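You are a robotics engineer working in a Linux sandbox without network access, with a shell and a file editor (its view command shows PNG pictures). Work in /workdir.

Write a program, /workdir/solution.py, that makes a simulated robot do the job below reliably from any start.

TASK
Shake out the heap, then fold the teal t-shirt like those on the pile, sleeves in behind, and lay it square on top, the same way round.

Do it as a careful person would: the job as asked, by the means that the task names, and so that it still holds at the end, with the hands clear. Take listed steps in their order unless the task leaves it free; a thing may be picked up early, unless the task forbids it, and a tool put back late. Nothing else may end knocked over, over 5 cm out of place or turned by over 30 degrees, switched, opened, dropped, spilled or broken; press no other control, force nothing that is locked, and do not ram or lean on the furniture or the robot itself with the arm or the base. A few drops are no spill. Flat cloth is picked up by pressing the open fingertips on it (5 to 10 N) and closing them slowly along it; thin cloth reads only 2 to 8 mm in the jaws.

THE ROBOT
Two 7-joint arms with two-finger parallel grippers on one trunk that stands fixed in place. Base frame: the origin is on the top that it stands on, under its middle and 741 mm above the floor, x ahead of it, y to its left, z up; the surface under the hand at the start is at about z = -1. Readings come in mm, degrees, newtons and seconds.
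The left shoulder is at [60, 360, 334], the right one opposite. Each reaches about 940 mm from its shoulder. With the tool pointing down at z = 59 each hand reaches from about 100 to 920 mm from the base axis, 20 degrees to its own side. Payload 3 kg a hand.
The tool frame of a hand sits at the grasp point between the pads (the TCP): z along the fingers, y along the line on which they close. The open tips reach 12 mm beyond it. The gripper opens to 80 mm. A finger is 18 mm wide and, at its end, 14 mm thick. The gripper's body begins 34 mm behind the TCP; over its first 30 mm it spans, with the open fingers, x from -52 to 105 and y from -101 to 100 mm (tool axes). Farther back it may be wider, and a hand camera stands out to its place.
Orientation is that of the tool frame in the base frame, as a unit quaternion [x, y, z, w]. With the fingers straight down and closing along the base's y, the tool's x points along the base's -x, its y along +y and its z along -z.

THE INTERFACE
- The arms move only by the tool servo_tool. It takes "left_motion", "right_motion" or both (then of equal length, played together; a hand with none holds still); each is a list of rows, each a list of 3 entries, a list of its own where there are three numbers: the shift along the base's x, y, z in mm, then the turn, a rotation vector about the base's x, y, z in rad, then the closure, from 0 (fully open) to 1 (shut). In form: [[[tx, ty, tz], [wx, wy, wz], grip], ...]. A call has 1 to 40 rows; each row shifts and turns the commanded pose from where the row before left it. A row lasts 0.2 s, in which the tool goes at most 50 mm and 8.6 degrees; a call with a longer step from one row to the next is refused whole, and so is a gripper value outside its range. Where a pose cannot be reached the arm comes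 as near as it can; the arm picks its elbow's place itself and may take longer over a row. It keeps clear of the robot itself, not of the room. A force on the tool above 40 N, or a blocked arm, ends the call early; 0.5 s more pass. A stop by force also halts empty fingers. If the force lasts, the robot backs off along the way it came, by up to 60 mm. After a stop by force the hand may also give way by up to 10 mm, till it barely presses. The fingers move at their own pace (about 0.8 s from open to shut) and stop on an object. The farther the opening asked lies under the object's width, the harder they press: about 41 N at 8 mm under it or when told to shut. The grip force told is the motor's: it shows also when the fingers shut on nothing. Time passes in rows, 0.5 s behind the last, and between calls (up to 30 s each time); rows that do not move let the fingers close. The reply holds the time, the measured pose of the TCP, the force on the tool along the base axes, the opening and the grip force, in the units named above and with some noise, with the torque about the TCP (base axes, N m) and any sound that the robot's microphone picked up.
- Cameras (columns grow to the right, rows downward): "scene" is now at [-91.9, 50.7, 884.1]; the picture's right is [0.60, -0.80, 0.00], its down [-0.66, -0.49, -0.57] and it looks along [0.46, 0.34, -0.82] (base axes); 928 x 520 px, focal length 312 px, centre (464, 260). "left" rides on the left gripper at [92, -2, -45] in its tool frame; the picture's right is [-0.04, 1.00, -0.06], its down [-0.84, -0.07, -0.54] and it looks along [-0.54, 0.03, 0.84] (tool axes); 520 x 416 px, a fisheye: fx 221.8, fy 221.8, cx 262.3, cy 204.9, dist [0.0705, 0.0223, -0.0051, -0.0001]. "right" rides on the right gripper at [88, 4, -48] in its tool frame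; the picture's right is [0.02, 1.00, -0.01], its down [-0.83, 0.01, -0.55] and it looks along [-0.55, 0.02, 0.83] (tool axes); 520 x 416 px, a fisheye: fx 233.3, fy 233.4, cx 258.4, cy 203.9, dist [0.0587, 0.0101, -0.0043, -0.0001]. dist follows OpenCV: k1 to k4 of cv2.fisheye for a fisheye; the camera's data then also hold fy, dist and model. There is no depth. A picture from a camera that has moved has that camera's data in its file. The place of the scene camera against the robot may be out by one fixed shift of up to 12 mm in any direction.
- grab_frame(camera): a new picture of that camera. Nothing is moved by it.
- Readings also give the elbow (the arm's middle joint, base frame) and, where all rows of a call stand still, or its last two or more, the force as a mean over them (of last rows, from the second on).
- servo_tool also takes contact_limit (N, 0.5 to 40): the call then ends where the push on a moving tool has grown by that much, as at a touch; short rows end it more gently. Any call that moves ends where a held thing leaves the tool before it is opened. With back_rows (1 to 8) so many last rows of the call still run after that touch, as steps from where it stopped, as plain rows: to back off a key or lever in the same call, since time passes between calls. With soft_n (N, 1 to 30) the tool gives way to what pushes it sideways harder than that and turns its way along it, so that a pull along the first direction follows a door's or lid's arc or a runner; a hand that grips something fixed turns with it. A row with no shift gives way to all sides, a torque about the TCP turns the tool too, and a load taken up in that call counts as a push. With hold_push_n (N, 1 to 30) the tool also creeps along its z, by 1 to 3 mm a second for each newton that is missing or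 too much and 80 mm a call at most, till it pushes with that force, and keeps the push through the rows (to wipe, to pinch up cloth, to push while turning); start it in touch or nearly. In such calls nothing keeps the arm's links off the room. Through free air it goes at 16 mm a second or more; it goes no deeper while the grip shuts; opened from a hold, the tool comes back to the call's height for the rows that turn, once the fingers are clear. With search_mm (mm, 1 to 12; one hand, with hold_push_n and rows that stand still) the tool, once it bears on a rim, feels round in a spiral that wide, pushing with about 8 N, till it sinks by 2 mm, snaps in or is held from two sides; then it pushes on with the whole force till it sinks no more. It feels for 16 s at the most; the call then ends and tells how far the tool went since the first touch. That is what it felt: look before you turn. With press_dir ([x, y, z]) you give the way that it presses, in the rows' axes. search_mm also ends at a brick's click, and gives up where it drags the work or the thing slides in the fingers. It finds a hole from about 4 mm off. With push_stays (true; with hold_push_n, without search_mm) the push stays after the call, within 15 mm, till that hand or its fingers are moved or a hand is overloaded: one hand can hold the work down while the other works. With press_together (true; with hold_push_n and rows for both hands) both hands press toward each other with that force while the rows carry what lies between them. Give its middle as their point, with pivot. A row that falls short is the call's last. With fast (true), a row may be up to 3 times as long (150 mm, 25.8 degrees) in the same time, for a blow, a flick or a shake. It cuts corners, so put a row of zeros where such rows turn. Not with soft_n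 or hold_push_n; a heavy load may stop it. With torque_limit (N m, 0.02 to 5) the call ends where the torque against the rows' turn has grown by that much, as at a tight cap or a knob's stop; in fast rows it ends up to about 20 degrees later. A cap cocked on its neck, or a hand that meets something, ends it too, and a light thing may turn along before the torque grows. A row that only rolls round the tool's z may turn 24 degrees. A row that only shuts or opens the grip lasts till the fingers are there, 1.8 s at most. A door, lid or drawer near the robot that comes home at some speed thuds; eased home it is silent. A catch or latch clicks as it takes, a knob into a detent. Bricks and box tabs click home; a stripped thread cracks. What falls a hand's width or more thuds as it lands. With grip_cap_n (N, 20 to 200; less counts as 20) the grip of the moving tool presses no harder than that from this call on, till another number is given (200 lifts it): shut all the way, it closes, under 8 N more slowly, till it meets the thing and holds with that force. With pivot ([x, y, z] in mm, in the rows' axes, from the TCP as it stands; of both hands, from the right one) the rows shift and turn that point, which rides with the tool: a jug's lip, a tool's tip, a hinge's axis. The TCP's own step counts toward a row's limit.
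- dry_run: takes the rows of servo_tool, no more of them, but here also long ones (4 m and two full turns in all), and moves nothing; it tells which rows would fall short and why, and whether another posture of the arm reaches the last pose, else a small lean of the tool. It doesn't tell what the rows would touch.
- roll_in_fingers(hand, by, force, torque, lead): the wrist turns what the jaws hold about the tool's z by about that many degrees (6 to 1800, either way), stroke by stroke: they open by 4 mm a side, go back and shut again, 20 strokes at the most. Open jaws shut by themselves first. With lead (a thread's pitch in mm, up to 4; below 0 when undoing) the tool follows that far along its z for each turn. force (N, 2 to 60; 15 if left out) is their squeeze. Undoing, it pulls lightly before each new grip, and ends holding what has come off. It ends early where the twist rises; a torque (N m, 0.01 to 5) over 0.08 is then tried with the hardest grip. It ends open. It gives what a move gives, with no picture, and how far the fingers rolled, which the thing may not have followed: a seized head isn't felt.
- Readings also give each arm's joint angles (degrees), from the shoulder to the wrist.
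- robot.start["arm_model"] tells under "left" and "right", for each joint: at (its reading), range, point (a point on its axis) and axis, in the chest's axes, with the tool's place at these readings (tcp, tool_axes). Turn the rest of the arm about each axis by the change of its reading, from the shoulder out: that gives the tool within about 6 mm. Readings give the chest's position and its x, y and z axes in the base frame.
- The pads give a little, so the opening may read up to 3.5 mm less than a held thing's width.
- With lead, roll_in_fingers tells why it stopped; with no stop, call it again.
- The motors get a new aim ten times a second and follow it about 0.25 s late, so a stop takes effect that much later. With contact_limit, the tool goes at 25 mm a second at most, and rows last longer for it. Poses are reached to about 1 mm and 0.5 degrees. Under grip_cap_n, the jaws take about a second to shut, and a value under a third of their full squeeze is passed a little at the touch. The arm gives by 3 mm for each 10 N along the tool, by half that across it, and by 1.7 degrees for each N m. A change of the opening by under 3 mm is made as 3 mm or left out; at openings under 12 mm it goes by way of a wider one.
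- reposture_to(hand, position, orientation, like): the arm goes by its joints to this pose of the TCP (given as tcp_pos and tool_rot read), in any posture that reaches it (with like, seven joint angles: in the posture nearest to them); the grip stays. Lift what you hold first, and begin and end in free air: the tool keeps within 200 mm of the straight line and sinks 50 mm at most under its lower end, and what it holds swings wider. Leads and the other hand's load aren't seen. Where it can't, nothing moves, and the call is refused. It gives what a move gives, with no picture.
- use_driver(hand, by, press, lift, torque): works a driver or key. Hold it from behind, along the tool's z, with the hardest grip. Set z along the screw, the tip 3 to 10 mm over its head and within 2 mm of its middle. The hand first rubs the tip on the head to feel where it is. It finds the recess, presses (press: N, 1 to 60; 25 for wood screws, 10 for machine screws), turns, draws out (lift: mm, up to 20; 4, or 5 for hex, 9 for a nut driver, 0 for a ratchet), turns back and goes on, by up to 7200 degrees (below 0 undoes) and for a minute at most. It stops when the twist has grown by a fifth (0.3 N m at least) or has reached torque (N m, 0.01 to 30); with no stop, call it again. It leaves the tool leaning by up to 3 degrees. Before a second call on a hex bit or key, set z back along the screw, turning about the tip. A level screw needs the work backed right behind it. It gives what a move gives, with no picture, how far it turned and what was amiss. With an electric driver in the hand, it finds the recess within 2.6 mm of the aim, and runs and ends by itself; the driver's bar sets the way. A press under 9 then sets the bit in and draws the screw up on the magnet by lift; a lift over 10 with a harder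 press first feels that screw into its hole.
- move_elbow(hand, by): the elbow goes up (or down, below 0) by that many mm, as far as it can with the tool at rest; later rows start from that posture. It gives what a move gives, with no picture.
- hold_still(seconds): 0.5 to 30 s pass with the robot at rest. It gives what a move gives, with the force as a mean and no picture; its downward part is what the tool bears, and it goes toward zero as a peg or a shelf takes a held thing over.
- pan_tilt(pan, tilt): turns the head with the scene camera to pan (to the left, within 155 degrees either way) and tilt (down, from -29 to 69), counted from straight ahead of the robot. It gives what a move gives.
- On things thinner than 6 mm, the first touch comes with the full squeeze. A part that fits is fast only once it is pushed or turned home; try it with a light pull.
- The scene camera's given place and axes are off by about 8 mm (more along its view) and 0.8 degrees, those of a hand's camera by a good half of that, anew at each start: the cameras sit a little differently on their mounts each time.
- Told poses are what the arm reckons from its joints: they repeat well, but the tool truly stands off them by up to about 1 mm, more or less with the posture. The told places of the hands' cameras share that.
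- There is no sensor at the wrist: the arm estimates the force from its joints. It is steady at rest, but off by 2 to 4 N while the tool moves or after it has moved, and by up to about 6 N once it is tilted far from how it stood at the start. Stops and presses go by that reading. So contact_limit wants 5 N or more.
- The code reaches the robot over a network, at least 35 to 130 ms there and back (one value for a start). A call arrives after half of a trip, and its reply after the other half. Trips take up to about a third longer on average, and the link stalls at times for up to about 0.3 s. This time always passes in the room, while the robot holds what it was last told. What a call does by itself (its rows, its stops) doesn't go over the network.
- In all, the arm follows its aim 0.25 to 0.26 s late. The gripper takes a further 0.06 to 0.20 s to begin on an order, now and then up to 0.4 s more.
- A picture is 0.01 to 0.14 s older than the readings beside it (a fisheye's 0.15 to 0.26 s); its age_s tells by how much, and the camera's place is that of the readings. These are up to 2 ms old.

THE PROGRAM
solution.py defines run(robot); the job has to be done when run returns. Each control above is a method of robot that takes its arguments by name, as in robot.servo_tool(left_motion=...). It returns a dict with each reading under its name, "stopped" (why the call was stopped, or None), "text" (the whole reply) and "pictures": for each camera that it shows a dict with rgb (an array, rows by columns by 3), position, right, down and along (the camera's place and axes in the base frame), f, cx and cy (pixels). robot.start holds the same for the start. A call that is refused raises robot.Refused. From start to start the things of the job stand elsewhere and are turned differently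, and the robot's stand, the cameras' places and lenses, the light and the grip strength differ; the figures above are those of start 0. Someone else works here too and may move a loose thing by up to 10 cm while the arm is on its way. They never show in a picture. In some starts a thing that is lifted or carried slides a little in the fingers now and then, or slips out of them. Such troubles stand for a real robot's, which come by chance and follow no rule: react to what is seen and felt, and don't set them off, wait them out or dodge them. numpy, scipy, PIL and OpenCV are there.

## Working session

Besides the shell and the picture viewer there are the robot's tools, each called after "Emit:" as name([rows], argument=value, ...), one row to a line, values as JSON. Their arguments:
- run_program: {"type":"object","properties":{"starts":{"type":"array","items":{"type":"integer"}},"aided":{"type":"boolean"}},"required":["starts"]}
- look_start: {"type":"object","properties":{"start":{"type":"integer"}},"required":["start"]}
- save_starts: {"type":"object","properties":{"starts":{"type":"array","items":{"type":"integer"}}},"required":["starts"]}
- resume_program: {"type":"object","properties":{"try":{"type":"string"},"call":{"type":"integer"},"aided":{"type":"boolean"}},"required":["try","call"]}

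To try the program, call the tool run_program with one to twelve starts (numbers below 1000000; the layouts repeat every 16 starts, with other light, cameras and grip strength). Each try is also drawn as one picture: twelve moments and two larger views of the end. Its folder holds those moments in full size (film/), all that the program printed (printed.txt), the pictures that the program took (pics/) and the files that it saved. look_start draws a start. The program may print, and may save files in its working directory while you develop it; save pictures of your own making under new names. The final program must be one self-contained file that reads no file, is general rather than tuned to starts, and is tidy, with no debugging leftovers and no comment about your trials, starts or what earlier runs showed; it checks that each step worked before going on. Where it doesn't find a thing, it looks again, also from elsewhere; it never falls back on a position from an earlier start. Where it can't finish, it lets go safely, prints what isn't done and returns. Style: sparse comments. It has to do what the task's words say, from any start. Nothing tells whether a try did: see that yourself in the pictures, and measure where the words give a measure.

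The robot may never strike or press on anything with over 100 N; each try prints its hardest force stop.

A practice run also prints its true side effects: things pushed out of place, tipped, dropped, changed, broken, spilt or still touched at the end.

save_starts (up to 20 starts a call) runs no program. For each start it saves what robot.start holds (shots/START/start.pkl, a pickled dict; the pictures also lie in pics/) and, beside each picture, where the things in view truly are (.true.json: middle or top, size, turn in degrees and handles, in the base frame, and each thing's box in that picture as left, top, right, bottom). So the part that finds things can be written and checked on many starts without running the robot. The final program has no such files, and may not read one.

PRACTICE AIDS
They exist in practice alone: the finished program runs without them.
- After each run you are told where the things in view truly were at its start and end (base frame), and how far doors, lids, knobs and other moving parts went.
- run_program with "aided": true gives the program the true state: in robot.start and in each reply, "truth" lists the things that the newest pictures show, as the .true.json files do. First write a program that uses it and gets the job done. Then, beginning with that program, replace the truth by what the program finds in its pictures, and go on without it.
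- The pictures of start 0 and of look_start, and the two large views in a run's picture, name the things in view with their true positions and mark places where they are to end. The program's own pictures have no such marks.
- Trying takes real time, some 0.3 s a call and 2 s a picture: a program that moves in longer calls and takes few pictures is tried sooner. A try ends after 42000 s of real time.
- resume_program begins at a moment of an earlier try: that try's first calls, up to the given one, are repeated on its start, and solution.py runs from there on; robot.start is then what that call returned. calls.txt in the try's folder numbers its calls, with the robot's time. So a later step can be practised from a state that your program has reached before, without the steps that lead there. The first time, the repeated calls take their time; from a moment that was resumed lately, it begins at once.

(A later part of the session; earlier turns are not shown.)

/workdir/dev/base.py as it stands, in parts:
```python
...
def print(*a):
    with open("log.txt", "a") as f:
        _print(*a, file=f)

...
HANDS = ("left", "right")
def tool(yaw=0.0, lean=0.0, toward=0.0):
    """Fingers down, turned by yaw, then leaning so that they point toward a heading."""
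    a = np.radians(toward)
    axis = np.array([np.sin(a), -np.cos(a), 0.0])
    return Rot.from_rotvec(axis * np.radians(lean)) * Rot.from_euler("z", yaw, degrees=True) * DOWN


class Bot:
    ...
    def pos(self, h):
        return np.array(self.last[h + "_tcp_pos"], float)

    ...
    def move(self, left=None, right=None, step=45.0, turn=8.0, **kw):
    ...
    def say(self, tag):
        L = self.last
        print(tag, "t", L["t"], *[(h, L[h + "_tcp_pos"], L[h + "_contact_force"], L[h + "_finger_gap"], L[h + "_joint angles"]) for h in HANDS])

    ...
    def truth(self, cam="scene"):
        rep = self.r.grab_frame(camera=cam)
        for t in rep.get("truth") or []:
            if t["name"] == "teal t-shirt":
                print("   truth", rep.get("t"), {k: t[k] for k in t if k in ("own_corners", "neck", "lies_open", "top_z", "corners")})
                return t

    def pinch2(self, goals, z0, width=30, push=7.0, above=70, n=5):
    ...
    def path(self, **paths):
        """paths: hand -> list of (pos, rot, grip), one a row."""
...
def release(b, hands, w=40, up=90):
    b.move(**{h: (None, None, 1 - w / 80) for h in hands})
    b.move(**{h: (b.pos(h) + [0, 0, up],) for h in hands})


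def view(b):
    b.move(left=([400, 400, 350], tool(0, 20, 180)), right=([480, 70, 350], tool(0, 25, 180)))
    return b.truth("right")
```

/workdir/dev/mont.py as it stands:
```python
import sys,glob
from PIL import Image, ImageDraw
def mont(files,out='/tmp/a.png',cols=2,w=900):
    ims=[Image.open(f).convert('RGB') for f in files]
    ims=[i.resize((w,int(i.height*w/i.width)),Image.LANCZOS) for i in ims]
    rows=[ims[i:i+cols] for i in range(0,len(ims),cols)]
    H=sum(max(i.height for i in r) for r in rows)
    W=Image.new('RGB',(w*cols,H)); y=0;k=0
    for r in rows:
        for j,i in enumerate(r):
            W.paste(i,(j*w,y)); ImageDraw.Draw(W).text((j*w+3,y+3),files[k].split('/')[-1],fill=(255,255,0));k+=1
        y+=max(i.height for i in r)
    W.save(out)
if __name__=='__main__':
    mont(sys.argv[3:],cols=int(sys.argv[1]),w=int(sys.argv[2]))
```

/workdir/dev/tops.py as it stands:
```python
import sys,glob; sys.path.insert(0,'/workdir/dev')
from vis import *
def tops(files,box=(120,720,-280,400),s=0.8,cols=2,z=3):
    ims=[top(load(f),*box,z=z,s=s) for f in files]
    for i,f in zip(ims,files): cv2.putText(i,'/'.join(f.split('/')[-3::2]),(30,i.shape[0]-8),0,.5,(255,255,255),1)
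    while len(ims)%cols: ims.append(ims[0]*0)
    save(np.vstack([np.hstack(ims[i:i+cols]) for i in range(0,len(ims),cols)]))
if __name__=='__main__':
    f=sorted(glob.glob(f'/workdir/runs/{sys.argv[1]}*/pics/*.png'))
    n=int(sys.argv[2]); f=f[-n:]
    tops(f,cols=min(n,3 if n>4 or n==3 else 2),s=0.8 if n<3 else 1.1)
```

```bash
cd /workdir; cat runs/011*/log.txt; python3 dev/tops.py 011 2; tail -1 runs/011*/calls.txt
```

```text
low t 116.4 ('left', [385.7, 244.9, 23.5], [-0.1, -2.9, -0.7], 45.9, [9.8, 17.1, 8.1, 154.0, -26.0, 24.0, -7.3]) ('right', [448.3, 35.1, 24.3], [-1.4, -1.2, -0.7], 46.1, [28.5, 34.5, 15.0, 123.5, -21.0, 24.3, 40.1])
pinch t 125.4 ('left', [386.7, 244.7, 17.6], [2.2, -1.7, 7.0], 6.7, [10.4, 18.4, 7.4, 153.4, -26.9, 23.3, -6.4]) ('right', [449.1, 36.1, 15.4], [0.6, -1.3, 7.5], 8.3, [29.2, 35.8, 14.2, 123.0, -21.5, 23.2, 40.7])
arc t 127.2 ('left', [481.9, 244.5, 19.6], [-1.7, -5.0, 20.9], 6.7, [7.3, 25.6, 8.1, 137.4, -22.9, 32.0, -14.3]) ('right', [529.5, 24.8, 18.6], [-4.7, 3.3, 8.6], 8.1, [24.2, 41.0, 14.5, 111.7, -19.2, 29.5, 32.0])
   truth None {'corners': [[282.0, 216.0, 1.0], [370.0, -72.0, 7.0], [584.0, -41.0, 0.0], [443.0, 331.0, 2.0]], 'top_z': 37.0, 'own_corners': [[282.0, 216.0, 1.0], [372.0, -66.0, 1.0], [520.0, -80.0, 7.0], [408.0, 318.0, 6.0]], 'lies_open': 0.53, 'neck': [463.0, 123.0, 5.0]}
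low t 141.8 ('left', [215.9, 174.3, 20.6], [1.3, -1.1, -0.6], 44.3, [22.0, 12.5, 22.0, 167.5, -16.9, 21.8, 11.4]) ('right', [300.5, -33.4, 22.1], [-1.0, -0.3, 0.4], 43.9, [36.1, 21.7, 11.4, 150.8, -28.4, 9.2, 34.6])
pinch t 144.9 ('left', [216.9, 174.5, 13.6], [3.1, 1.5, 7.2], 0.0, [23.5, 14.5, 19.7, 166.9, -19.8, 20.6, 13.3]) ('right', [300.6, -33.8, 11.4], [-2.7, -2.0, 6.0], 0.0, [38.1, 23.8, 9.1, 150.1, -29.9, 7.6, 35.8])
dragged t 146.2 ('left', [183.4, 164.9, 17.7], [1.9, -2.5, -0.5], 0.0, [26.4, 13.6, 24.6, 167.3, -18.6, 24.5, 12.9]) ('right', [228.0, -65.1, 17.5], [0.0, -0.7, 0.1], 0.0, [34.6, 18.7, 19.4, 157.4, -17.3, 15.5, 41.1])
   truth None {'corners': [[282.0, 216.0, 1.0], [370.0, -72.0, 7.0], [584.0, -41.0, 0.0], [443.0, 331.0, 2.0]], 'top_z': 37.0, 'own_corners': [[282.0, 216.0, 1.0], [372.0, -66.0, 1.0], [520.0, -80.0, 7.0], [408.0, 318.0, 6.0]], 'lies_open': 0.53, 'neck': [463.0, 123.0, 5.0]}
209.4751100540161
90 151.0 s grab_frame
```

View /tmp/a.png

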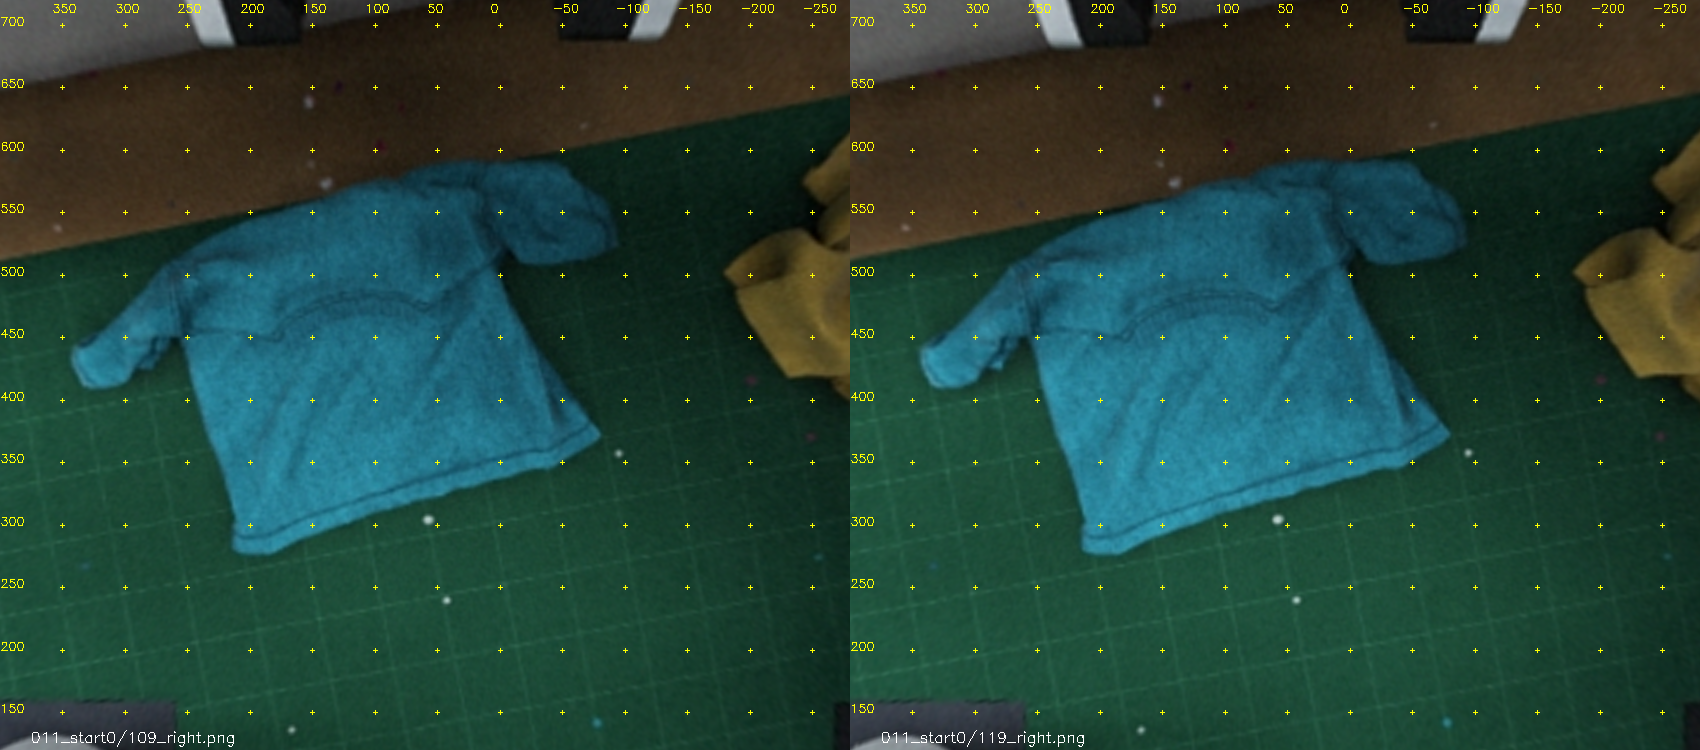

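```bash
cd /workdir; sed -n 44,52p runs/007_start0/calls.txt; cat > dev/e9.py <<'EOF'

def run(robot):
    import time, os
    b = Bot(robot)
    t0 = time.time()
    print(time.ctime())
    if b.grip["left"] < .9:
        b.move(left=([252, 75, 90], tool(21, 15, 21), 0), right=([402, 121, 90], tool(21, 25, 201), 0))
        b.say("above")
        b.move(left=([252, 75, 15.5],), right=([402, 121, 18.3],), step=25)
        b.say("down")
        b.move(right=([500, 159, 18.3],), step=25)
        b.say("stroke")
        b.truth("right")
        b.move(right=([590, 193, 18.0], tool(21, 10, 201)), step=25)
        b.say("stroke")
        b.move(**{h: (b.pos(h) + [0, 0, 90],) for h in HANDS})
        view(b)
    else:
        def both(x, y, z, half=243, yaw=8, lean=0):
            c, s = np.cos(np.radians(yaw)), np.sin(np.radians(yaw))
            return dict(left=([x - s * half, y + c * half, z], tool(0, lean, 180)), right=([x + s * half, y - c * half, z], tool(0, lean, 180)))
        b.move(**both(580, 100, 400))
        b.move(**both(590, 100, 330))
        b.move(**both(400, 75, 170, lean=10), step=35)
        b.move(**both(290, 60, 150, lean=25), step=35)
        b.say("low")
        b.truth("right")
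        b.move(**both(290, 60, 90, lean=25), step=35)
        b.truth("right")
        b.move(**both(385, 73, 20, lean=15), step=25)
        b.say("laid")
        release(b, HANDS)
        view(b)
    print(time.time() - t0)
EOF
cat dev/base.py dev/e9.py > solution.py
```

```text
44 68.2 s grab_frame
45 70.5 s servo_tool
46 70.6 s grab_frame
47 72.8 s servo_tool
48 72.9 s grab_frame
49 73.1 s grab_frame
50 74.7 s servo_tool
51 75.7 s servo_tool
52 78.5 s servo_tool
```

Emit:
resume_program(try="010_start0", call=74, aided=true)

```text
start 0: the program ran to its end; ended at 125 s after 8 calls; force stops 0; side effects: none; picture: runs/012_start0/film.png
truly, at the start (base frame, mm): teal t-shirt middle [365.0, 460.0, 31.0], its own corners (two of the hem, then the upper outer ends) [[289.0, 437.0, 0.0], [357.0, 462.0, 0.0], [436.0, 376.0, 0.0], [294.0, 522.0, 0.0]], the middle of its top edge [451.0, 458.0, 4.0], 21% lying open; centre cap middle [239.0, 645.0, 18.0], turned 101.0 degrees; clock movement middle [296.0, 733.0, 31.0], turned -79.0 degrees; hour hand middle [192.0, 622.0, 16.0], turned -169.0 degrees; hour marker middle [158.0, 558.0, 15.0], turned 101.0 degrees; dial nut middle [227.0, 704.0, 16.0], turned 101.0 degrees; quarter marker middle [150.0, 598.0, 15.0], turned 101.0 degrees; clock parts board middle [214.0, 671.0, 8.0], turned -79.0 degrees; yellow towel middle [488.0, -278.0, 23.0], its own corners [[384.0, -259.0, 21.0], [464.0, -347.0, 0.0], [582.0, -244.0, 0.0], [415.0, -225.0, 0.0]], 19% lying open; hour marker middle [143.0, 637.0, 15.0], turned 101.0 degrees; hour marker middle [117.0, 550.0, 15.0], turned 101.0 degrees
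truly, at the end (base frame, mm): teal t-shirt middle [446.0, 141.0, 5.0], its own corners (two of the hem, then the upper outer ends) [[202.0, 215.0, 1.0], [300.0, -58.0, 1.0], [510.0, -11.0, 17.0], [402.0, 310.0, 6.0]], the middle of its top edge [575.0, 188.0, 28.0], 74% lying open; hour marker middle [158.0, 558.0, 15.0], turned 101.0 degrees; centre cap middle [239.0, 645.0, 18.0], turned 101.0 degrees
```

Emit:
resume_program(try="007_start0", call=49, aided=true)

```text
start 0: the program ran to its end; ended at 88 s after 12 calls; force stops 0; side effects: none; picture: runs/013_start0/film.png
truly, at the start (base frame, mm): teal t-shirt middle [365.0, 460.0, 31.0], its own corners (two of the hem, then the upper outer ends) [[289.0, 437.0, 0.0], [357.0, 462.0, 0.0], [436.0, 376.0, 0.0], [294.0, 522.0, 0.0]], the middle of its top edge [451.0, 458.0, 4.0], 21% lying open; centre cap middle [239.0, 645.0, 18.0], turned 101.0 degrees; clock movement middle [296.0, 733.0, 31.0], turned -79.0 degrees; hour hand middle [192.0, 622.0, 16.0], turned -169.0 degrees; hour marker middle [158.0, 558.0, 15.0], turned 101.0 degrees; dial nut middle [227.0, 704.0, 16.0], turned 101.0 degrees; quarter marker middle [150.0, 598.0, 15.0], turned 101.0 degrees; clock parts board middle [214.0, 671.0, 8.0], turned -79.0 degrees; yellow towel middle [488.0, -278.0, 23.0], its own corners [[384.0, -259.0, 21.0], [464.0, -347.0, 0.0], [582.0, -244.0, 0.0], [415.0, -225.0, 0.0]], 19% lying open; hour marker middle [143.0, 637.0, 15.0], turned 101.0 degrees; hour marker middle [117.0, 550.0, 15.0], turned 101.0 degrees
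truly, at the end (base frame, mm): teal t-shirt middle [389.0, 71.0, 7.0], its own corners (two of the hem, then the upper outer ends) [[506.0, 235.0, 1.0], [529.0, -77.0, 1.0], [394.0, -152.0, 2.0], [366.0, 309.0, 8.0]], the middle of its top edge [306.0, 77.0, 1.0], 50% lying open; hour marker middle [158.0, 558.0, 15.0], turned 101.0 degrees; centre cap middle [239.0, 645.0, 18.0], turned 101.0 degrees
```

```bash
cd /workdir; cat runs/012*/log.txt runs/013*/log.txt;  python3 dev/mont.py 3 620 $(ls runs/012*/pics/*.png | tail -2) $(ls runs/013*/pics/*.png | tail -3); tail -qn1 runs/01[23]*/calls.txt
```

```text
Mon Jan  4 08:32:30 2027
above t 115.2 ('left', [252.4, 75.7, 90.4], [2.0, 0.6, 0.8], 79.9, [-28.3, -15.7, 95.6, 167.2, 0.6, 10.9, 87.8]) ('right', [401.0, 121.5, 89.0], [-0.9, 2.8, -0.1], 79.6, [29.1, 41.4, 25.5, 98.3, -4.2, 65.6, 33.6])
down t 116.5 ('left', [252.7, 75.2, 15.5], [-0.1, -2.2, 0.7], 79.9, [-74.4, -25.7, 143.0, 163.0, 3.0, -3.4, 89.1]) ('right', [402.1, 120.6, 19.0], [-1.9, -1.8, 2.1], 79.6, [30.9, 49.1, 23.1, 96.3, -6.2, 59.9, 33.3])
stroke t 118.2 ('left', [252.6, 75.2, 15.5], [0.6, -2.1, 0.1], 79.9, [-74.5, -25.7, 143.0, 163.0, 3.0, -3.4, 89.0]) ('right', [499.9, 159.3, 18.8], [-0.6, -0.8, 4.0], 79.6, [34.7, 65.7, 19.8, 62.3, -7.5, 77.1, 29.3])
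   truth None {'corners': [[198.0, 208.0, 7.0], [293.0, -66.0, 5.0], [570.0, -21.0, 7.0], [416.0, 362.0, 3.0]], 'top_z': 33.0, 'own_corners': [[203.0, 214.0, 1.0], [296.0, -58.0, 1.0], [507.0, -60.0, 12.0], [385.0, 355.0, 3.0]], 'lies_open': 0.68, 'neck': [463.0, 156.0, 10.0]}
stroke t 119.7 ('left', [252.5, 75.2, 15.5], [0.5, -2.2, 0.2], 79.9, [-74.5, -25.7, 143.0, 163.0, 3.0, -3.4, 89.0]) ('right', [589.2, 192.4, 17.3], [-0.9, -0.8, 1.3], 79.6, [39.8, 79.8, 15.4, 34.4, -11.6, 76.0, 26.4])
   truth None {'corners': [[198.0, 210.0, 8.0], [297.0, -66.0, 6.0], [568.0, -13.0, 3.0], [424.0, 350.0, 7.0]], 'top_z': 39.0, 'own_corners': [[202.0, 215.0, 1.0], [300.0, -58.0, 1.0], [510.0, -11.0, 17.0], [402.0, 310.0, 6.0]], 'lies_open': 0.74, 'neck': [575.0, 188.0, 28.0]}
49.82111930847168
Mon Jan  4 08:35:47 2027
low t 79.7 ('left', [256.0, 299.8, 149.6], [3.0, -4.5, -0.6], 2.9, [50.9, -34.9, -48.0, 173.1, -22.1, 60.0, 29.8]) ('right', [324.5, -181.3, 149.1], [1.1, 3.9, 1.5], 2.5, [21.7, -6.8, 7.0, 155.3, 15.8, 54.7, 16.8])
   truth None {'corners': [[304.0, -187.0, 140.0], [531.0, -76.0, 1.0], [505.0, 234.0, 1.0], [249.0, 300.0, 139.0]], 'top_z': 161.0, 'own_corners': [[505.0, 234.0, 1.0], [531.0, -76.0, 1.0], [308.0, -182.0, 142.0], [259.0, 300.0, 142.0]], 'lies_open': 0.63, 'neck': [251.0, 59.0, 67.0]}
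   truth None {'corners': [[303.0, -186.0, 81.0], [531.0, -76.0, 1.0], [505.0, 234.0, 1.0], [250.0, 301.0, 79.0]], 'top_z': 102.0, 'own_corners': [[505.0, 234.0, 1.0], [531.0, -76.0, 1.0], [307.0, -181.0, 83.0], [259.0, 301.0, 82.0]], 'lies_open': 0.63, 'neck': [247.0, 59.0, 11.0]}
laid t 83.0 ('left', [350.8, 313.6, 20.1], [1.1, -4.6, 1.6], 2.9, [65.6, 22.8, -44.6, 158.9, 49.7, 28.3, -27.5]) ('right', [418.5, -167.5, 20.3], [-4.6, 3.0, 3.1], 2.5, [22.3, 22.6, 4.5, 143.4, 10.4, 27.9, 16.9])
   truth None {'corners': [[396.0, -165.0, 6.0], [529.0, -77.0, 1.0], [506.0, 235.0, 1.0], [354.0, 307.0, 8.0]], 'top_z': 28.0, 'own_corners': [[506.0, 235.0, 1.0], [529.0, -77.0, 1.0], [394.0, -152.0, 2.0], [366.0, 309.0, 8.0]], 'lies_open': 0.5, 'neck': [306.0, 77.0, 1.0]}
123.89690709114075
82 124.6 s grab_frame
61 88.3 s grab_frame
```

View /tmp/a.png

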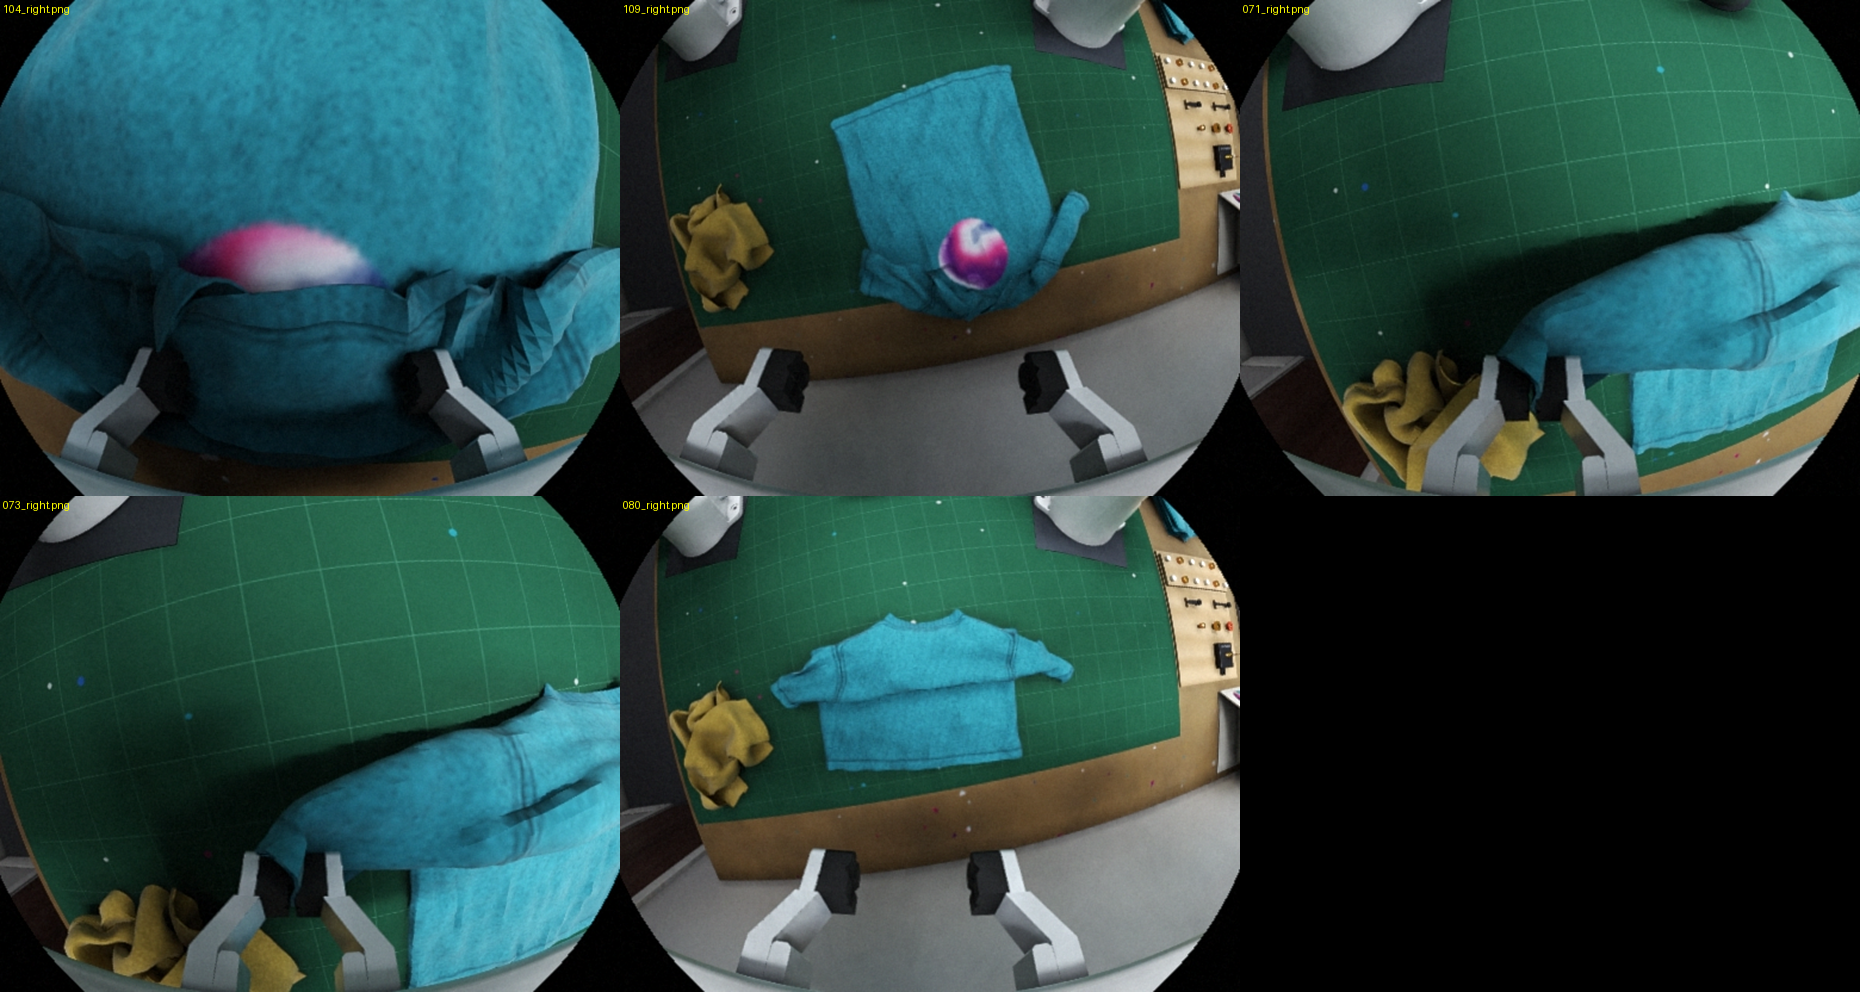

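```bash
cd /workdir; python3 dev/tops.py 013 1
```

```text
(no output)
```

View /tmp/a.png

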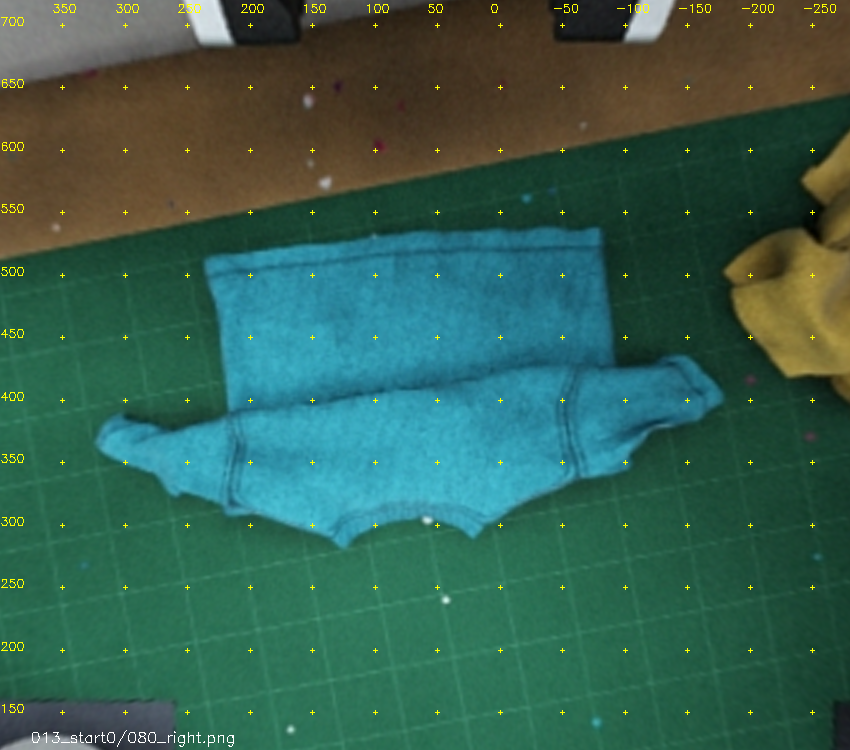

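```bash
cd /workdir; cat > dev/e10.py <<'EOF'

def run(robot):
    import time, os
    b = Bot(robot)
    t0 = time.time()
    b.last = robot.reposture_to(hand="left", position=[450, 330, 300], orientation=tool(0, 0, 180).as_quat().tolist(), like=[10, -20, 0, 145, 0, 60, 0])
    b.move(right=([500, -60, 250], tool(0)))
    b.pinch2({"left": ([495, 200], tool(5)), "right": ([517, -48], tool(5))}, 0, width=42, n=6)
    b.move(left=([565, 210, 20],), right=([587, -46, 20],), step=25)
    b.move(left=([565, 210, 15],), right=([587, -46, 15],), step=25)
    b.say("pulled")
    release(b, HANDS, w=46)
    t = view(b)
    b.move(right=([380, -70, 250], tool(0)))
    b.pinch2({"left": ([330, 192], tool(-5, 10, 175)), "right": ([353, -45], tool(15, 10, 195))}, 0, width=42, n=6)
    b.move(left=([205, 182, 23], tool(-15, 25, 150)), right=([228, -59, 23], tool(15, 10, 195)), step=25)
    b.say("pulled")
    release(b, HANDS, w=46)
    t = view(b)
    print(time.time() - t0)
EOF
cat dev/base.py dev/e10.py > solution.py
```

```text
(no output)
```

Emit:
resume_program(try="013_start0", call=61, aided=true)

```text
start 0: the program ran to its end; ended at 122 s after 20 calls; force stops 0; side effects: none; picture: runs/014_start0/film.png
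truly, at the start (base frame, mm): teal t-shirt middle [365.0, 460.0, 31.0], its own corners (two of the hem, then the upper outer ends) [[289.0, 437.0, 0.0], [357.0, 462.0, 0.0], [436.0, 376.0, 0.0], [294.0, 522.0, 0.0]], the middle of its top edge [451.0, 458.0, 4.0], 21% lying open; centre cap middle [239.0, 645.0, 18.0], turned 101.0 degrees; clock movement middle [296.0, 733.0, 31.0], turned -79.0 degrees; hour hand middle [192.0, 622.0, 16.0], turned -169.0 degrees; hour marker middle [158.0, 558.0, 15.0], turned 101.0 degrees; dial nut middle [227.0, 704.0, 16.0], turned 101.0 degrees; quarter marker middle [150.0, 598.0, 15.0], turned 101.0 degrees; clock parts board middle [214.0, 671.0, 8.0], turned -79.0 degrees; yellow towel middle [488.0, -278.0, 23.0], its own corners [[384.0, -259.0, 21.0], [464.0, -347.0, 0.0], [582.0, -244.0, 0.0], [415.0, -225.0, 0.0]], 19% lying open; hour marker middle [143.0, 637.0, 15.0], turned 101.0 degrees; hour marker middle [117.0, 550.0, 15.0], turned 101.0 degrees
truly, at the end (base frame, mm): teal t-shirt middle [455.0, 84.0, 7.0], its own corners (two of the hem, then the upper outer ends) [[575.0, 248.0, 1.0], [592.0, -66.0, 1.0], [447.0, -139.0, 2.0], [397.0, 320.0, 10.0]], the middle of its top edge [376.0, 89.0, 1.0], 51% lying open; hour marker middle [158.0, 558.0, 15.0], turned 101.0 degrees; centre cap middle [239.0, 645.0, 18.0], turned 101.0 degrees
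```

```bash
cd /workdir; cat runs/014*/log.txt; python3 dev/tops.py 014 2; tail -qn1 runs/014*/calls.txt
```

```text
low t 94.9 ('left', [494.9, 199.5, 20.8], [1.3, -1.9, -1.8], 42.8, [15.4, 25.5, 3.5, 141.7, -7.5, 12.8, 31.0]) ('right', [516.6, -47.5, 21.2], [-1.5, -1.4, 1.6], 42.5, [30.9, 33.5, 3.0, 124.4, -4.2, 21.7, 32.4])
pinch t 98.7 ('left', [495.7, 198.9, 13.6], [-5.5, -1.3, 16.8], 3.4, [15.4, 26.9, 3.5, 141.2, -7.4, 11.9, 30.9]) ('right', [517.3, -47.3, 13.8], [-0.7, 2.7, 5.7], 2.3, [30.7, 34.6, 3.1, 124.0, -4.2, 20.9, 32.1])
pulled t 100.8 ('left', [564.8, 209.9, 14.9], [0.5, -3.8, 1.5], 3.4, [11.6, 32.0, 4.1, 129.2, -6.6, 19.0, 26.5]) ('right', [586.6, -45.9, 15.0], [-0.3, 2.1, -0.5], 2.3, [27.4, 40.7, 3.2, 110.9, -3.7, 28.1, 28.0])
   truth None {'corners': [[449.0, -148.0, 1.0], [598.0, -61.0, 6.0], [575.0, 248.0, 1.0], [393.0, 330.0, 11.0]], 'top_z': 28.0, 'own_corners': [[575.0, 248.0, 1.0], [592.0, -66.0, 1.0], [447.0, -139.0, 2.0], [397.0, 320.0, 10.0]], 'lies_open': 0.51, 'neck': [376.0, 89.0, 1.0]}
low t 110.4 ('left', [330.6, 192.3, 20.3], [0.7, -0.5, 1.7], 42.1, [15.9, 15.5, 13.5, 162.1, 4.4, 11.7, 19.9]) ('right', [353.5, -44.9, 21.3], [-0.2, -0.1, 1.4], 41.9, [32.5, 23.9, 12.0, 142.5, -0.3, 22.9, 29.3])
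pinch t 113.3 ('left', [331.0, 192.2, 12.6], [-0.2, -0.4, 3.1], 0.0, [16.9, 17.4, 12.3, 161.6, 3.6, 10.3, 20.4]) ('right', [353.1, -45.5, 13.0], [-0.8, 0.2, 0.9], 0.0, [32.9, 25.4, 11.6, 142.2, -0.6, 21.8, 29.5])
pulled t 115.1 ('left', [204.7, 182.1, 21.2], [3.5, -0.1, 0.0], 0.0, [24.6, 12.1, 20.7, 167.5, 5.8, 25.5, 24.8]) ('right', [227.7, -59.0, 23.1], [0.0, 2.9, -1.8], 0.0, [37.8, 17.3, 19.4, 159.0, 4.9, 11.8, 36.7])
   truth None {'corners': [[449.0, -148.0, 1.0], [598.0, -61.0, 6.0], [575.0, 248.0, 1.0], [393.0, 330.0, 11.0]], 'top_z': 28.0, 'own_corners': [[575.0, 248.0, 1.0], [592.0, -66.0, 1.0], [447.0, -139.0, 2.0], [397.0, 320.0, 10.0]], 'lies_open': 0.51, 'neck': [376.0, 89.0, 1.0]}
96.49430274963379
81 121.6 s grab_frame
```

View /tmp/a.png

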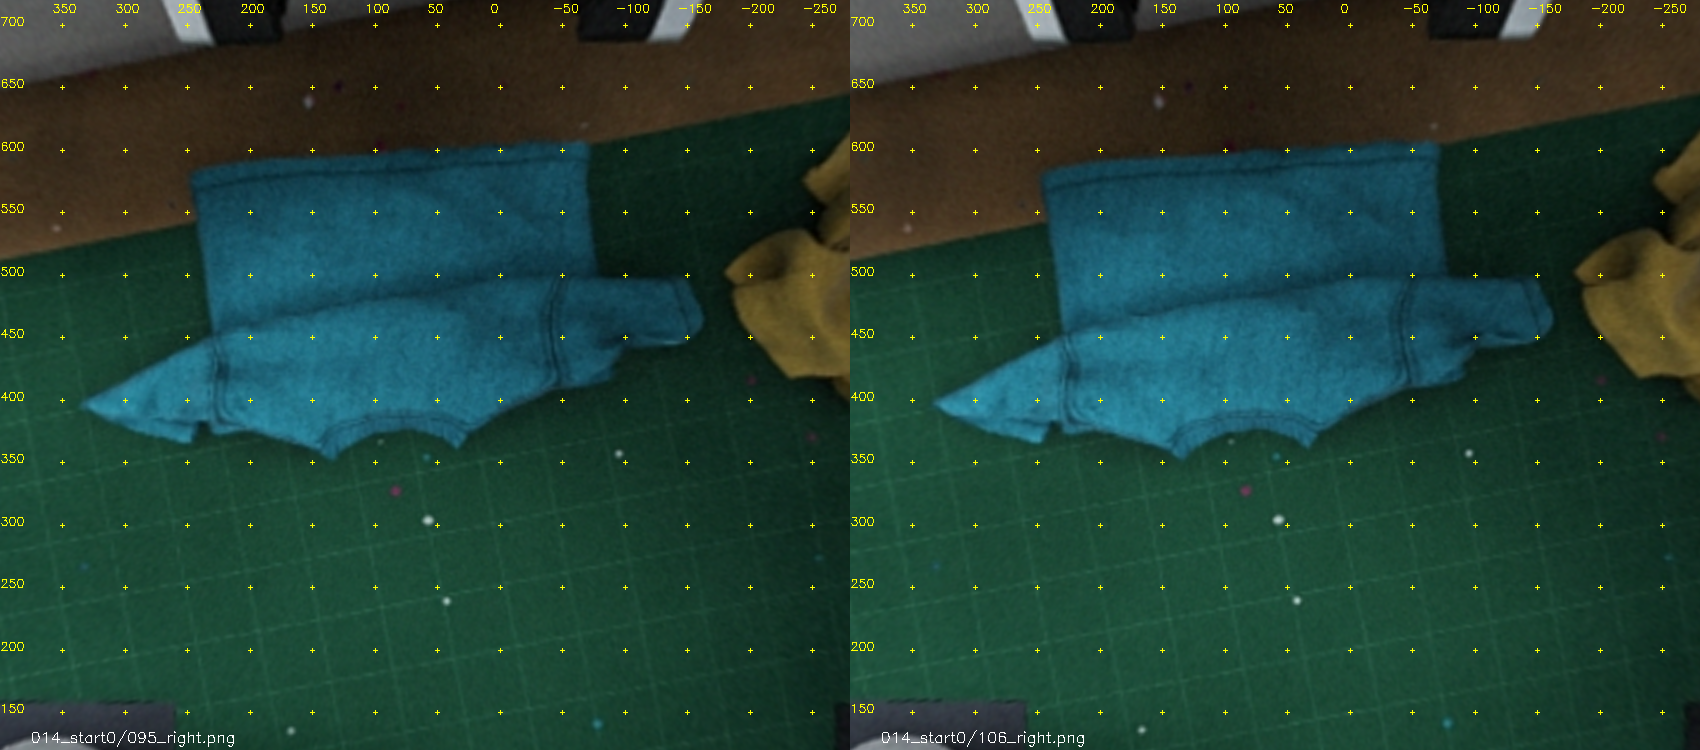

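```bash
cd /workdir; cat >> dev/base.py <<'EOF'


def both(x, y, z, half=243, yaw=8, lean=0):
    c, s = np.cos(np.radians(yaw)), np.sin(np.radians(yaw))
    return dict(left=([x - s * half, y + c * half, z], tool(0, lean, 180), None), right=([x + s * half, y - c * half, z], tool(0, lean, 180), None))


def pathb(b, pts, **kw):
    w = [both(*p) for p in pts]
    b.path(left=[q["left"] for q in w], right=[q["right"] for q in w], **kw)
EOF
cat > dev/e11.py <<'EOF'

def run(robot):
    b = Bot(robot)
    b.move(**both(580, 80, 400))
    b.move(**both(610, 85, 330))
    if VAR == 0:
        b.move(**both(600, 85, 170, lean=5), step=45)
        pathb(b, [(580, 80, 130, 243, 8, 10), (440, 60, 115, 243, 8, 18), (300, 40, 95, 243, 8, 25), (295, 40, 22, 243, 8, 25)], fast=True)
    else:
        b.move(**both(450, 62, 110, lean=10), step=45)
        b.move(**both(290, 40, 95, lean=25), step=35)
        b.truth("right")
        pathb(b, [(295, 40, 75, 243, 8, 25), (315, 43, 55, 243, 8, 25), (345, 47, 35, 243, 8, 25), (375, 51, 22, 243, 8, 25)])
        b.truth("right")
        b.move(**both(285, 39, 22, lean=25), step=20)
    b.say("laid")
    b.truth("right")
    release(b, HANDS)
    view(b)
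EOF
(cat dev/base.py dev/e11.py; echo VAR=0) > solution.py
```

```text
(no output)
```

Emit:
resume_program(try="007_start0", call=49, aided=true)

```text
start 0: the program ran to its end; ended at 85 s after 9 calls; force stops 0; side effects: none; picture: runs/015_start0/film.png
truly, at the start (base frame, mm): teal t-shirt middle [365.0, 460.0, 31.0], its own corners (two of the hem, then the upper outer ends) [[289.0, 437.0, 0.0], [357.0, 462.0, 0.0], [436.0, 376.0, 0.0], [294.0, 522.0, 0.0]], the middle of its top edge [451.0, 458.0, 4.0], 21% lying open; centre cap middle [239.0, 645.0, 18.0], turned 101.0 degrees; clock movement middle [296.0, 733.0, 31.0], turned -79.0 degrees; hour hand middle [192.0, 622.0, 16.0], turned -169.0 degrees; hour marker middle [158.0, 558.0, 15.0], turned 101.0 degrees; dial nut middle [227.0, 704.0, 16.0], turned 101.0 degrees; quarter marker middle [150.0, 598.0, 15.0], turned 101.0 degrees; clock parts board middle [214.0, 671.0, 8.0], turned -79.0 degrees; yellow towel middle [488.0, -278.0, 23.0], its own corners [[384.0, -259.0, 21.0], [464.0, -347.0, 0.0], [582.0, -244.0, 0.0], [415.0, -225.0, 0.0]], 19% lying open; hour marker middle [143.0, 637.0, 15.0], turned 101.0 degrees; hour marker middle [117.0, 550.0, 15.0], turned 101.0 degrees
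truly, at the end (base frame, mm): teal t-shirt middle [358.0, 42.0, 5.0], its own corners (two of the hem, then the upper outer ends) [[537.0, 216.0, 4.0], [561.0, -99.0, 4.0], [297.0, -187.0, 3.0], [275.0, 277.0, 9.0]], the middle of its top edge [220.0, 37.0, 1.0], 75% lying open; hour marker middle [158.0, 558.0, 15.0], turned 101.0 degrees; centre cap middle [239.0, 645.0, 18.0], turned 101.0 degrees
```

```bash
cd /workdir; (cat dev/base.py dev/e11.py; echo VAR=1) > solution.py
```

```text
(no output)
```

Emit:
resume_program(try="007_start0", call=49, aided=true)

```text
start 0: the program ran to its end; ended at 90 s after 13 calls; force stops 0; side effects: none; picture: runs/016_start0/film.png
truly, at the start (base frame, mm): teal t-shirt middle [365.0, 460.0, 31.0], its own corners (two of the hem, then the upper outer ends) [[289.0, 437.0, 0.0], [357.0, 462.0, 0.0], [436.0, 376.0, 0.0], [294.0, 522.0, 0.0]], the middle of its top edge [451.0, 458.0, 4.0], 21% lying open; centre cap middle [239.0, 645.0, 18.0], turned 101.0 degrees; clock movement middle [296.0, 733.0, 31.0], turned -79.0 degrees; hour hand middle [192.0, 622.0, 16.0], turned -169.0 degrees; hour marker middle [158.0, 558.0, 15.0], turned 101.0 degrees; dial nut middle [227.0, 704.0, 16.0], turned 101.0 degrees; quarter marker middle [150.0, 598.0, 15.0], turned 101.0 degrees; clock parts board middle [214.0, 671.0, 8.0], turned -79.0 degrees; yellow towel middle [488.0, -278.0, 23.0], its own corners [[384.0, -259.0, 21.0], [464.0, -347.0, 0.0], [582.0, -244.0, 0.0], [415.0, -225.0, 0.0]], 19% lying open; hour marker middle [143.0, 637.0, 15.0], turned 101.0 degrees; hour marker middle [117.0, 550.0, 15.0], turned 101.0 degrees
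truly, at the end (base frame, mm): teal t-shirt middle [358.0, 47.0, 5.0], its own corners (two of the hem, then the upper outer ends) [[541.0, 221.0, 1.0], [560.0, -94.0, 3.0], [289.0, -183.0, 3.0], [259.0, 279.0, 11.0]], the middle of its top edge [215.0, 47.0, 1.0], 75% lying open; hour marker middle [158.0, 558.0, 15.0], turned 101.0 degrees; centre cap middle [239.0, 645.0, 18.0], turned 101.0 degrees
```

```bash
cd /workdir; cat runs/015*/log.txt runs/016*/log.txt | sed "s/'corners.*own_corners'//";  python3 dev/mont.py 3 620 $(ls runs/015*/pics/*.png | tail -2) $(ls runs/016*/pics/*.png | tail -4); tail -qn1 runs/01[56]*/calls.txt
```

```text
laid t 79.5 ('left', [260.9, 280.0, 21.7], [1.1, -4.6, 0.4], 2.9, [73.6, 16.7, -43.8, 166.9, 46.1, 32.9, -17.2]) ('right', [328.1, -200.7, 21.0], [-0.7, 4.7, 3.4], 2.5, [17.1, 17.4, 9.3, 153.9, 15.3, 32.8, 12.1])
   truth None {: [[537.0, 216.0, 5.0], [563.0, -97.0, 5.0], [311.0, -201.0, 14.0], [263.0, 280.0, 14.0]], 'lies_open': 0.74, 'neck': [228.0, 35.0, 1.0]}
   truth None {: [[537.0, 216.0, 4.0], [561.0, -99.0, 4.0], [297.0, -187.0, 3.0], [275.0, 277.0, 9.0]], 'lies_open': 0.75, 'neck': [220.0, 37.0, 1.0]}
   truth None {: [[541.0, 220.0, 3.0], [564.0, -91.0, 3.0], [307.0, -201.0, 88.0], [258.0, 281.0, 87.0]], 'lies_open': 0.72, 'neck': [246.0, 39.0, 16.0]}
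   truth None {: [[541.0, 220.0, 3.0], [564.0, -91.0, 3.0], [391.0, -191.0, 14.0], [344.0, 292.0, 14.0]], 'lies_open': 0.57, 'neck': [307.0, 48.0, 6.0]}
laid t 83.4 ('left', [251.5, 280.0, 22.6], [2.9, -2.7, -1.4], 2.9, [70.0, 14.2, -40.1, 168.8, 44.3, 30.5, -15.4]) ('right', [319.2, -200.8, 22.3], [0.1, 2.3, 2.4], 2.5, [18.0, 16.4, 9.5, 155.7, 16.3, 31.5, 11.9])
   truth None {: [[541.0, 220.0, 3.0], [564.0, -91.0, 3.0], [302.0, -201.0, 15.0], [254.0, 280.0, 15.0]], 'lies_open': 0.75, 'neck': [225.0, 39.0, 1.0]}
   truth None {: [[541.0, 221.0, 1.0], [560.0, -94.0, 3.0], [289.0, -183.0, 3.0], [259.0, 279.0, 11.0]], 'lies_open': 0.75, 'neck': [215.0, 47.0, 1.0]}
58 85.0 s grab_frame
62 89.6 s grab_frame
```

View /tmp/a.png

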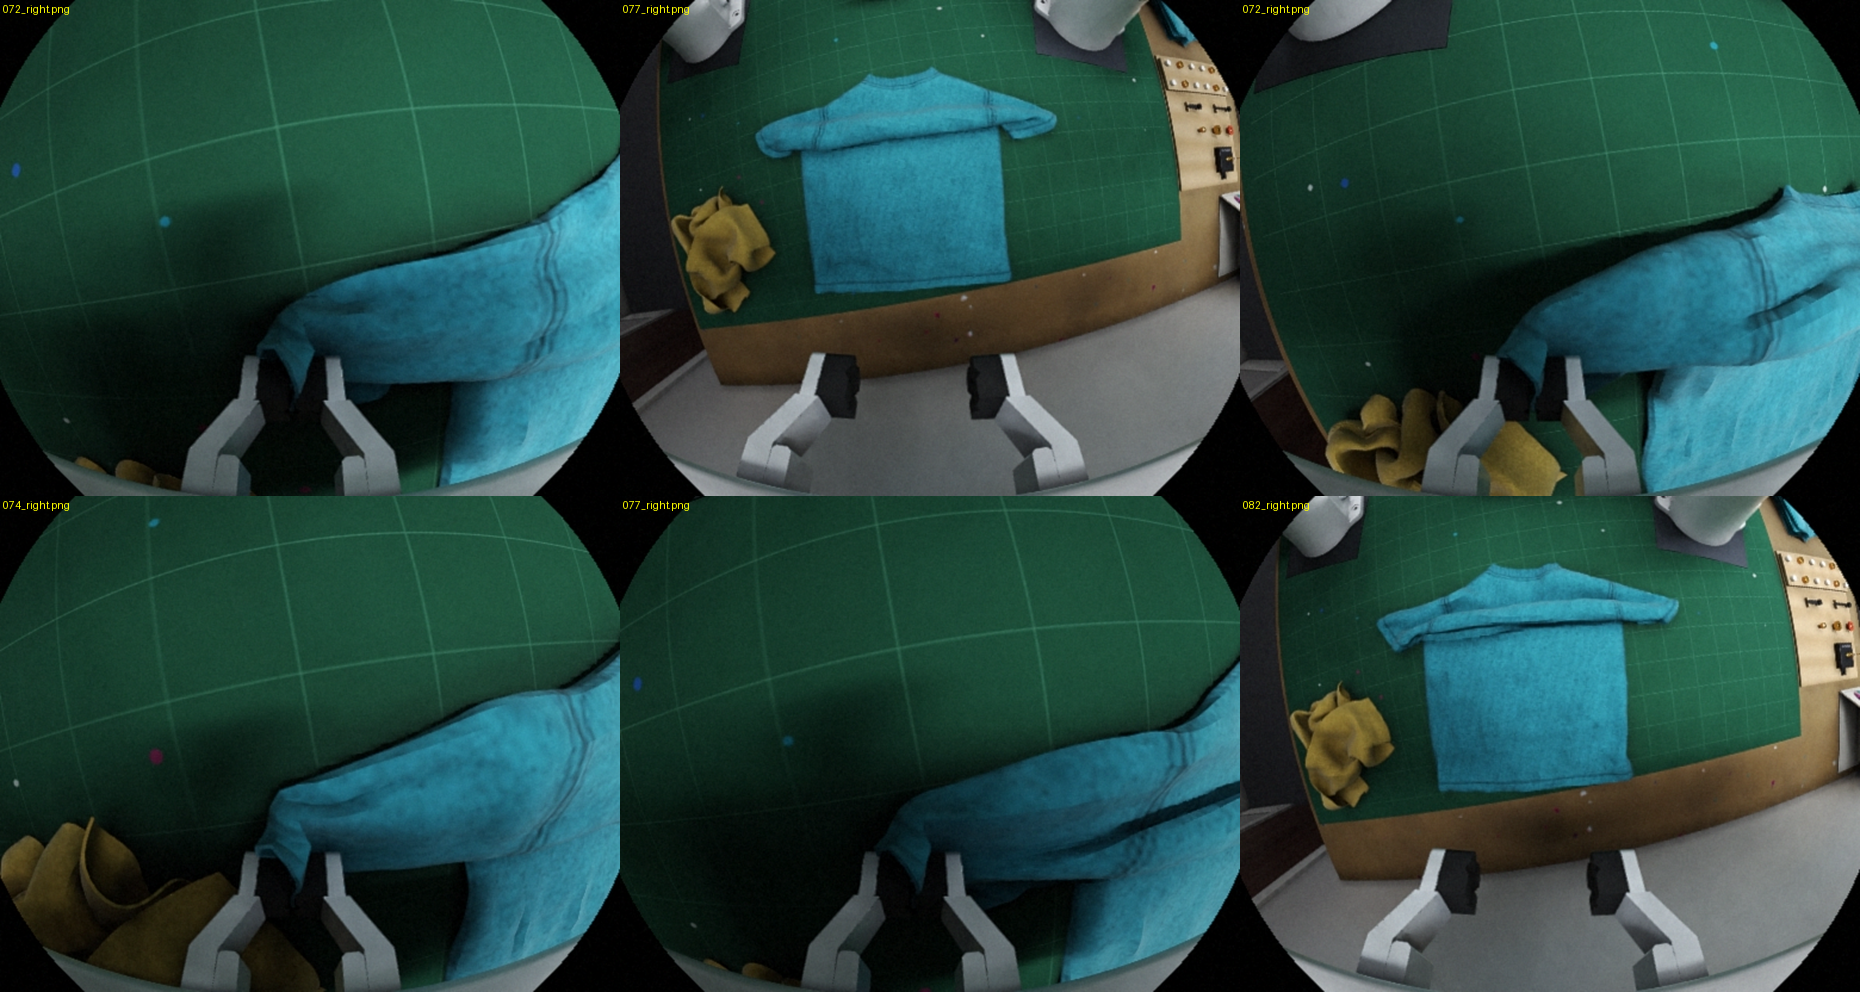

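```bash
cd /workdir; cat > dev/e12.py <<'EOF'

def run(robot):
    b = Bot(robot)
    b.last = robot.reposture_to(hand="left", position=[380, 300, 250], orientation=tool(0, 15, 180).as_quat().tolist(), like=[10, -20, 0, 145, 0, 60, 0])
    b.move(right=([330, -80, 200], tool(4, 20, 184)))
    b.pinch2({"left": ([238, 152], tool(4, 25, 184)), "right": ([254, -76], tool(4, 25, 184))}, 1, width=42, n=6)
    b.move(left=([200, 149, 45], tool(4, 30, 184)), right=([216, -79, 45], tool(4, 30, 184)), step=25)
    b.move(left=([160, 146, 20], tool(4, 33, 184)), right=([176, -82, 20], tool(4, 33, 184)), step=25)
    b.move(left=([160, 146, 16.5],), right=([176, -82, 16.5],), step=25)
    b.say("pulled")
    release(b, HANDS, w=46)
    b.move(left=([330, 230, 200],), right=([330, -82, 200],))
    t = view(b)
EOF
cat dev/base.py dev/e12.py > solution.py
```

```text
(no output)
```

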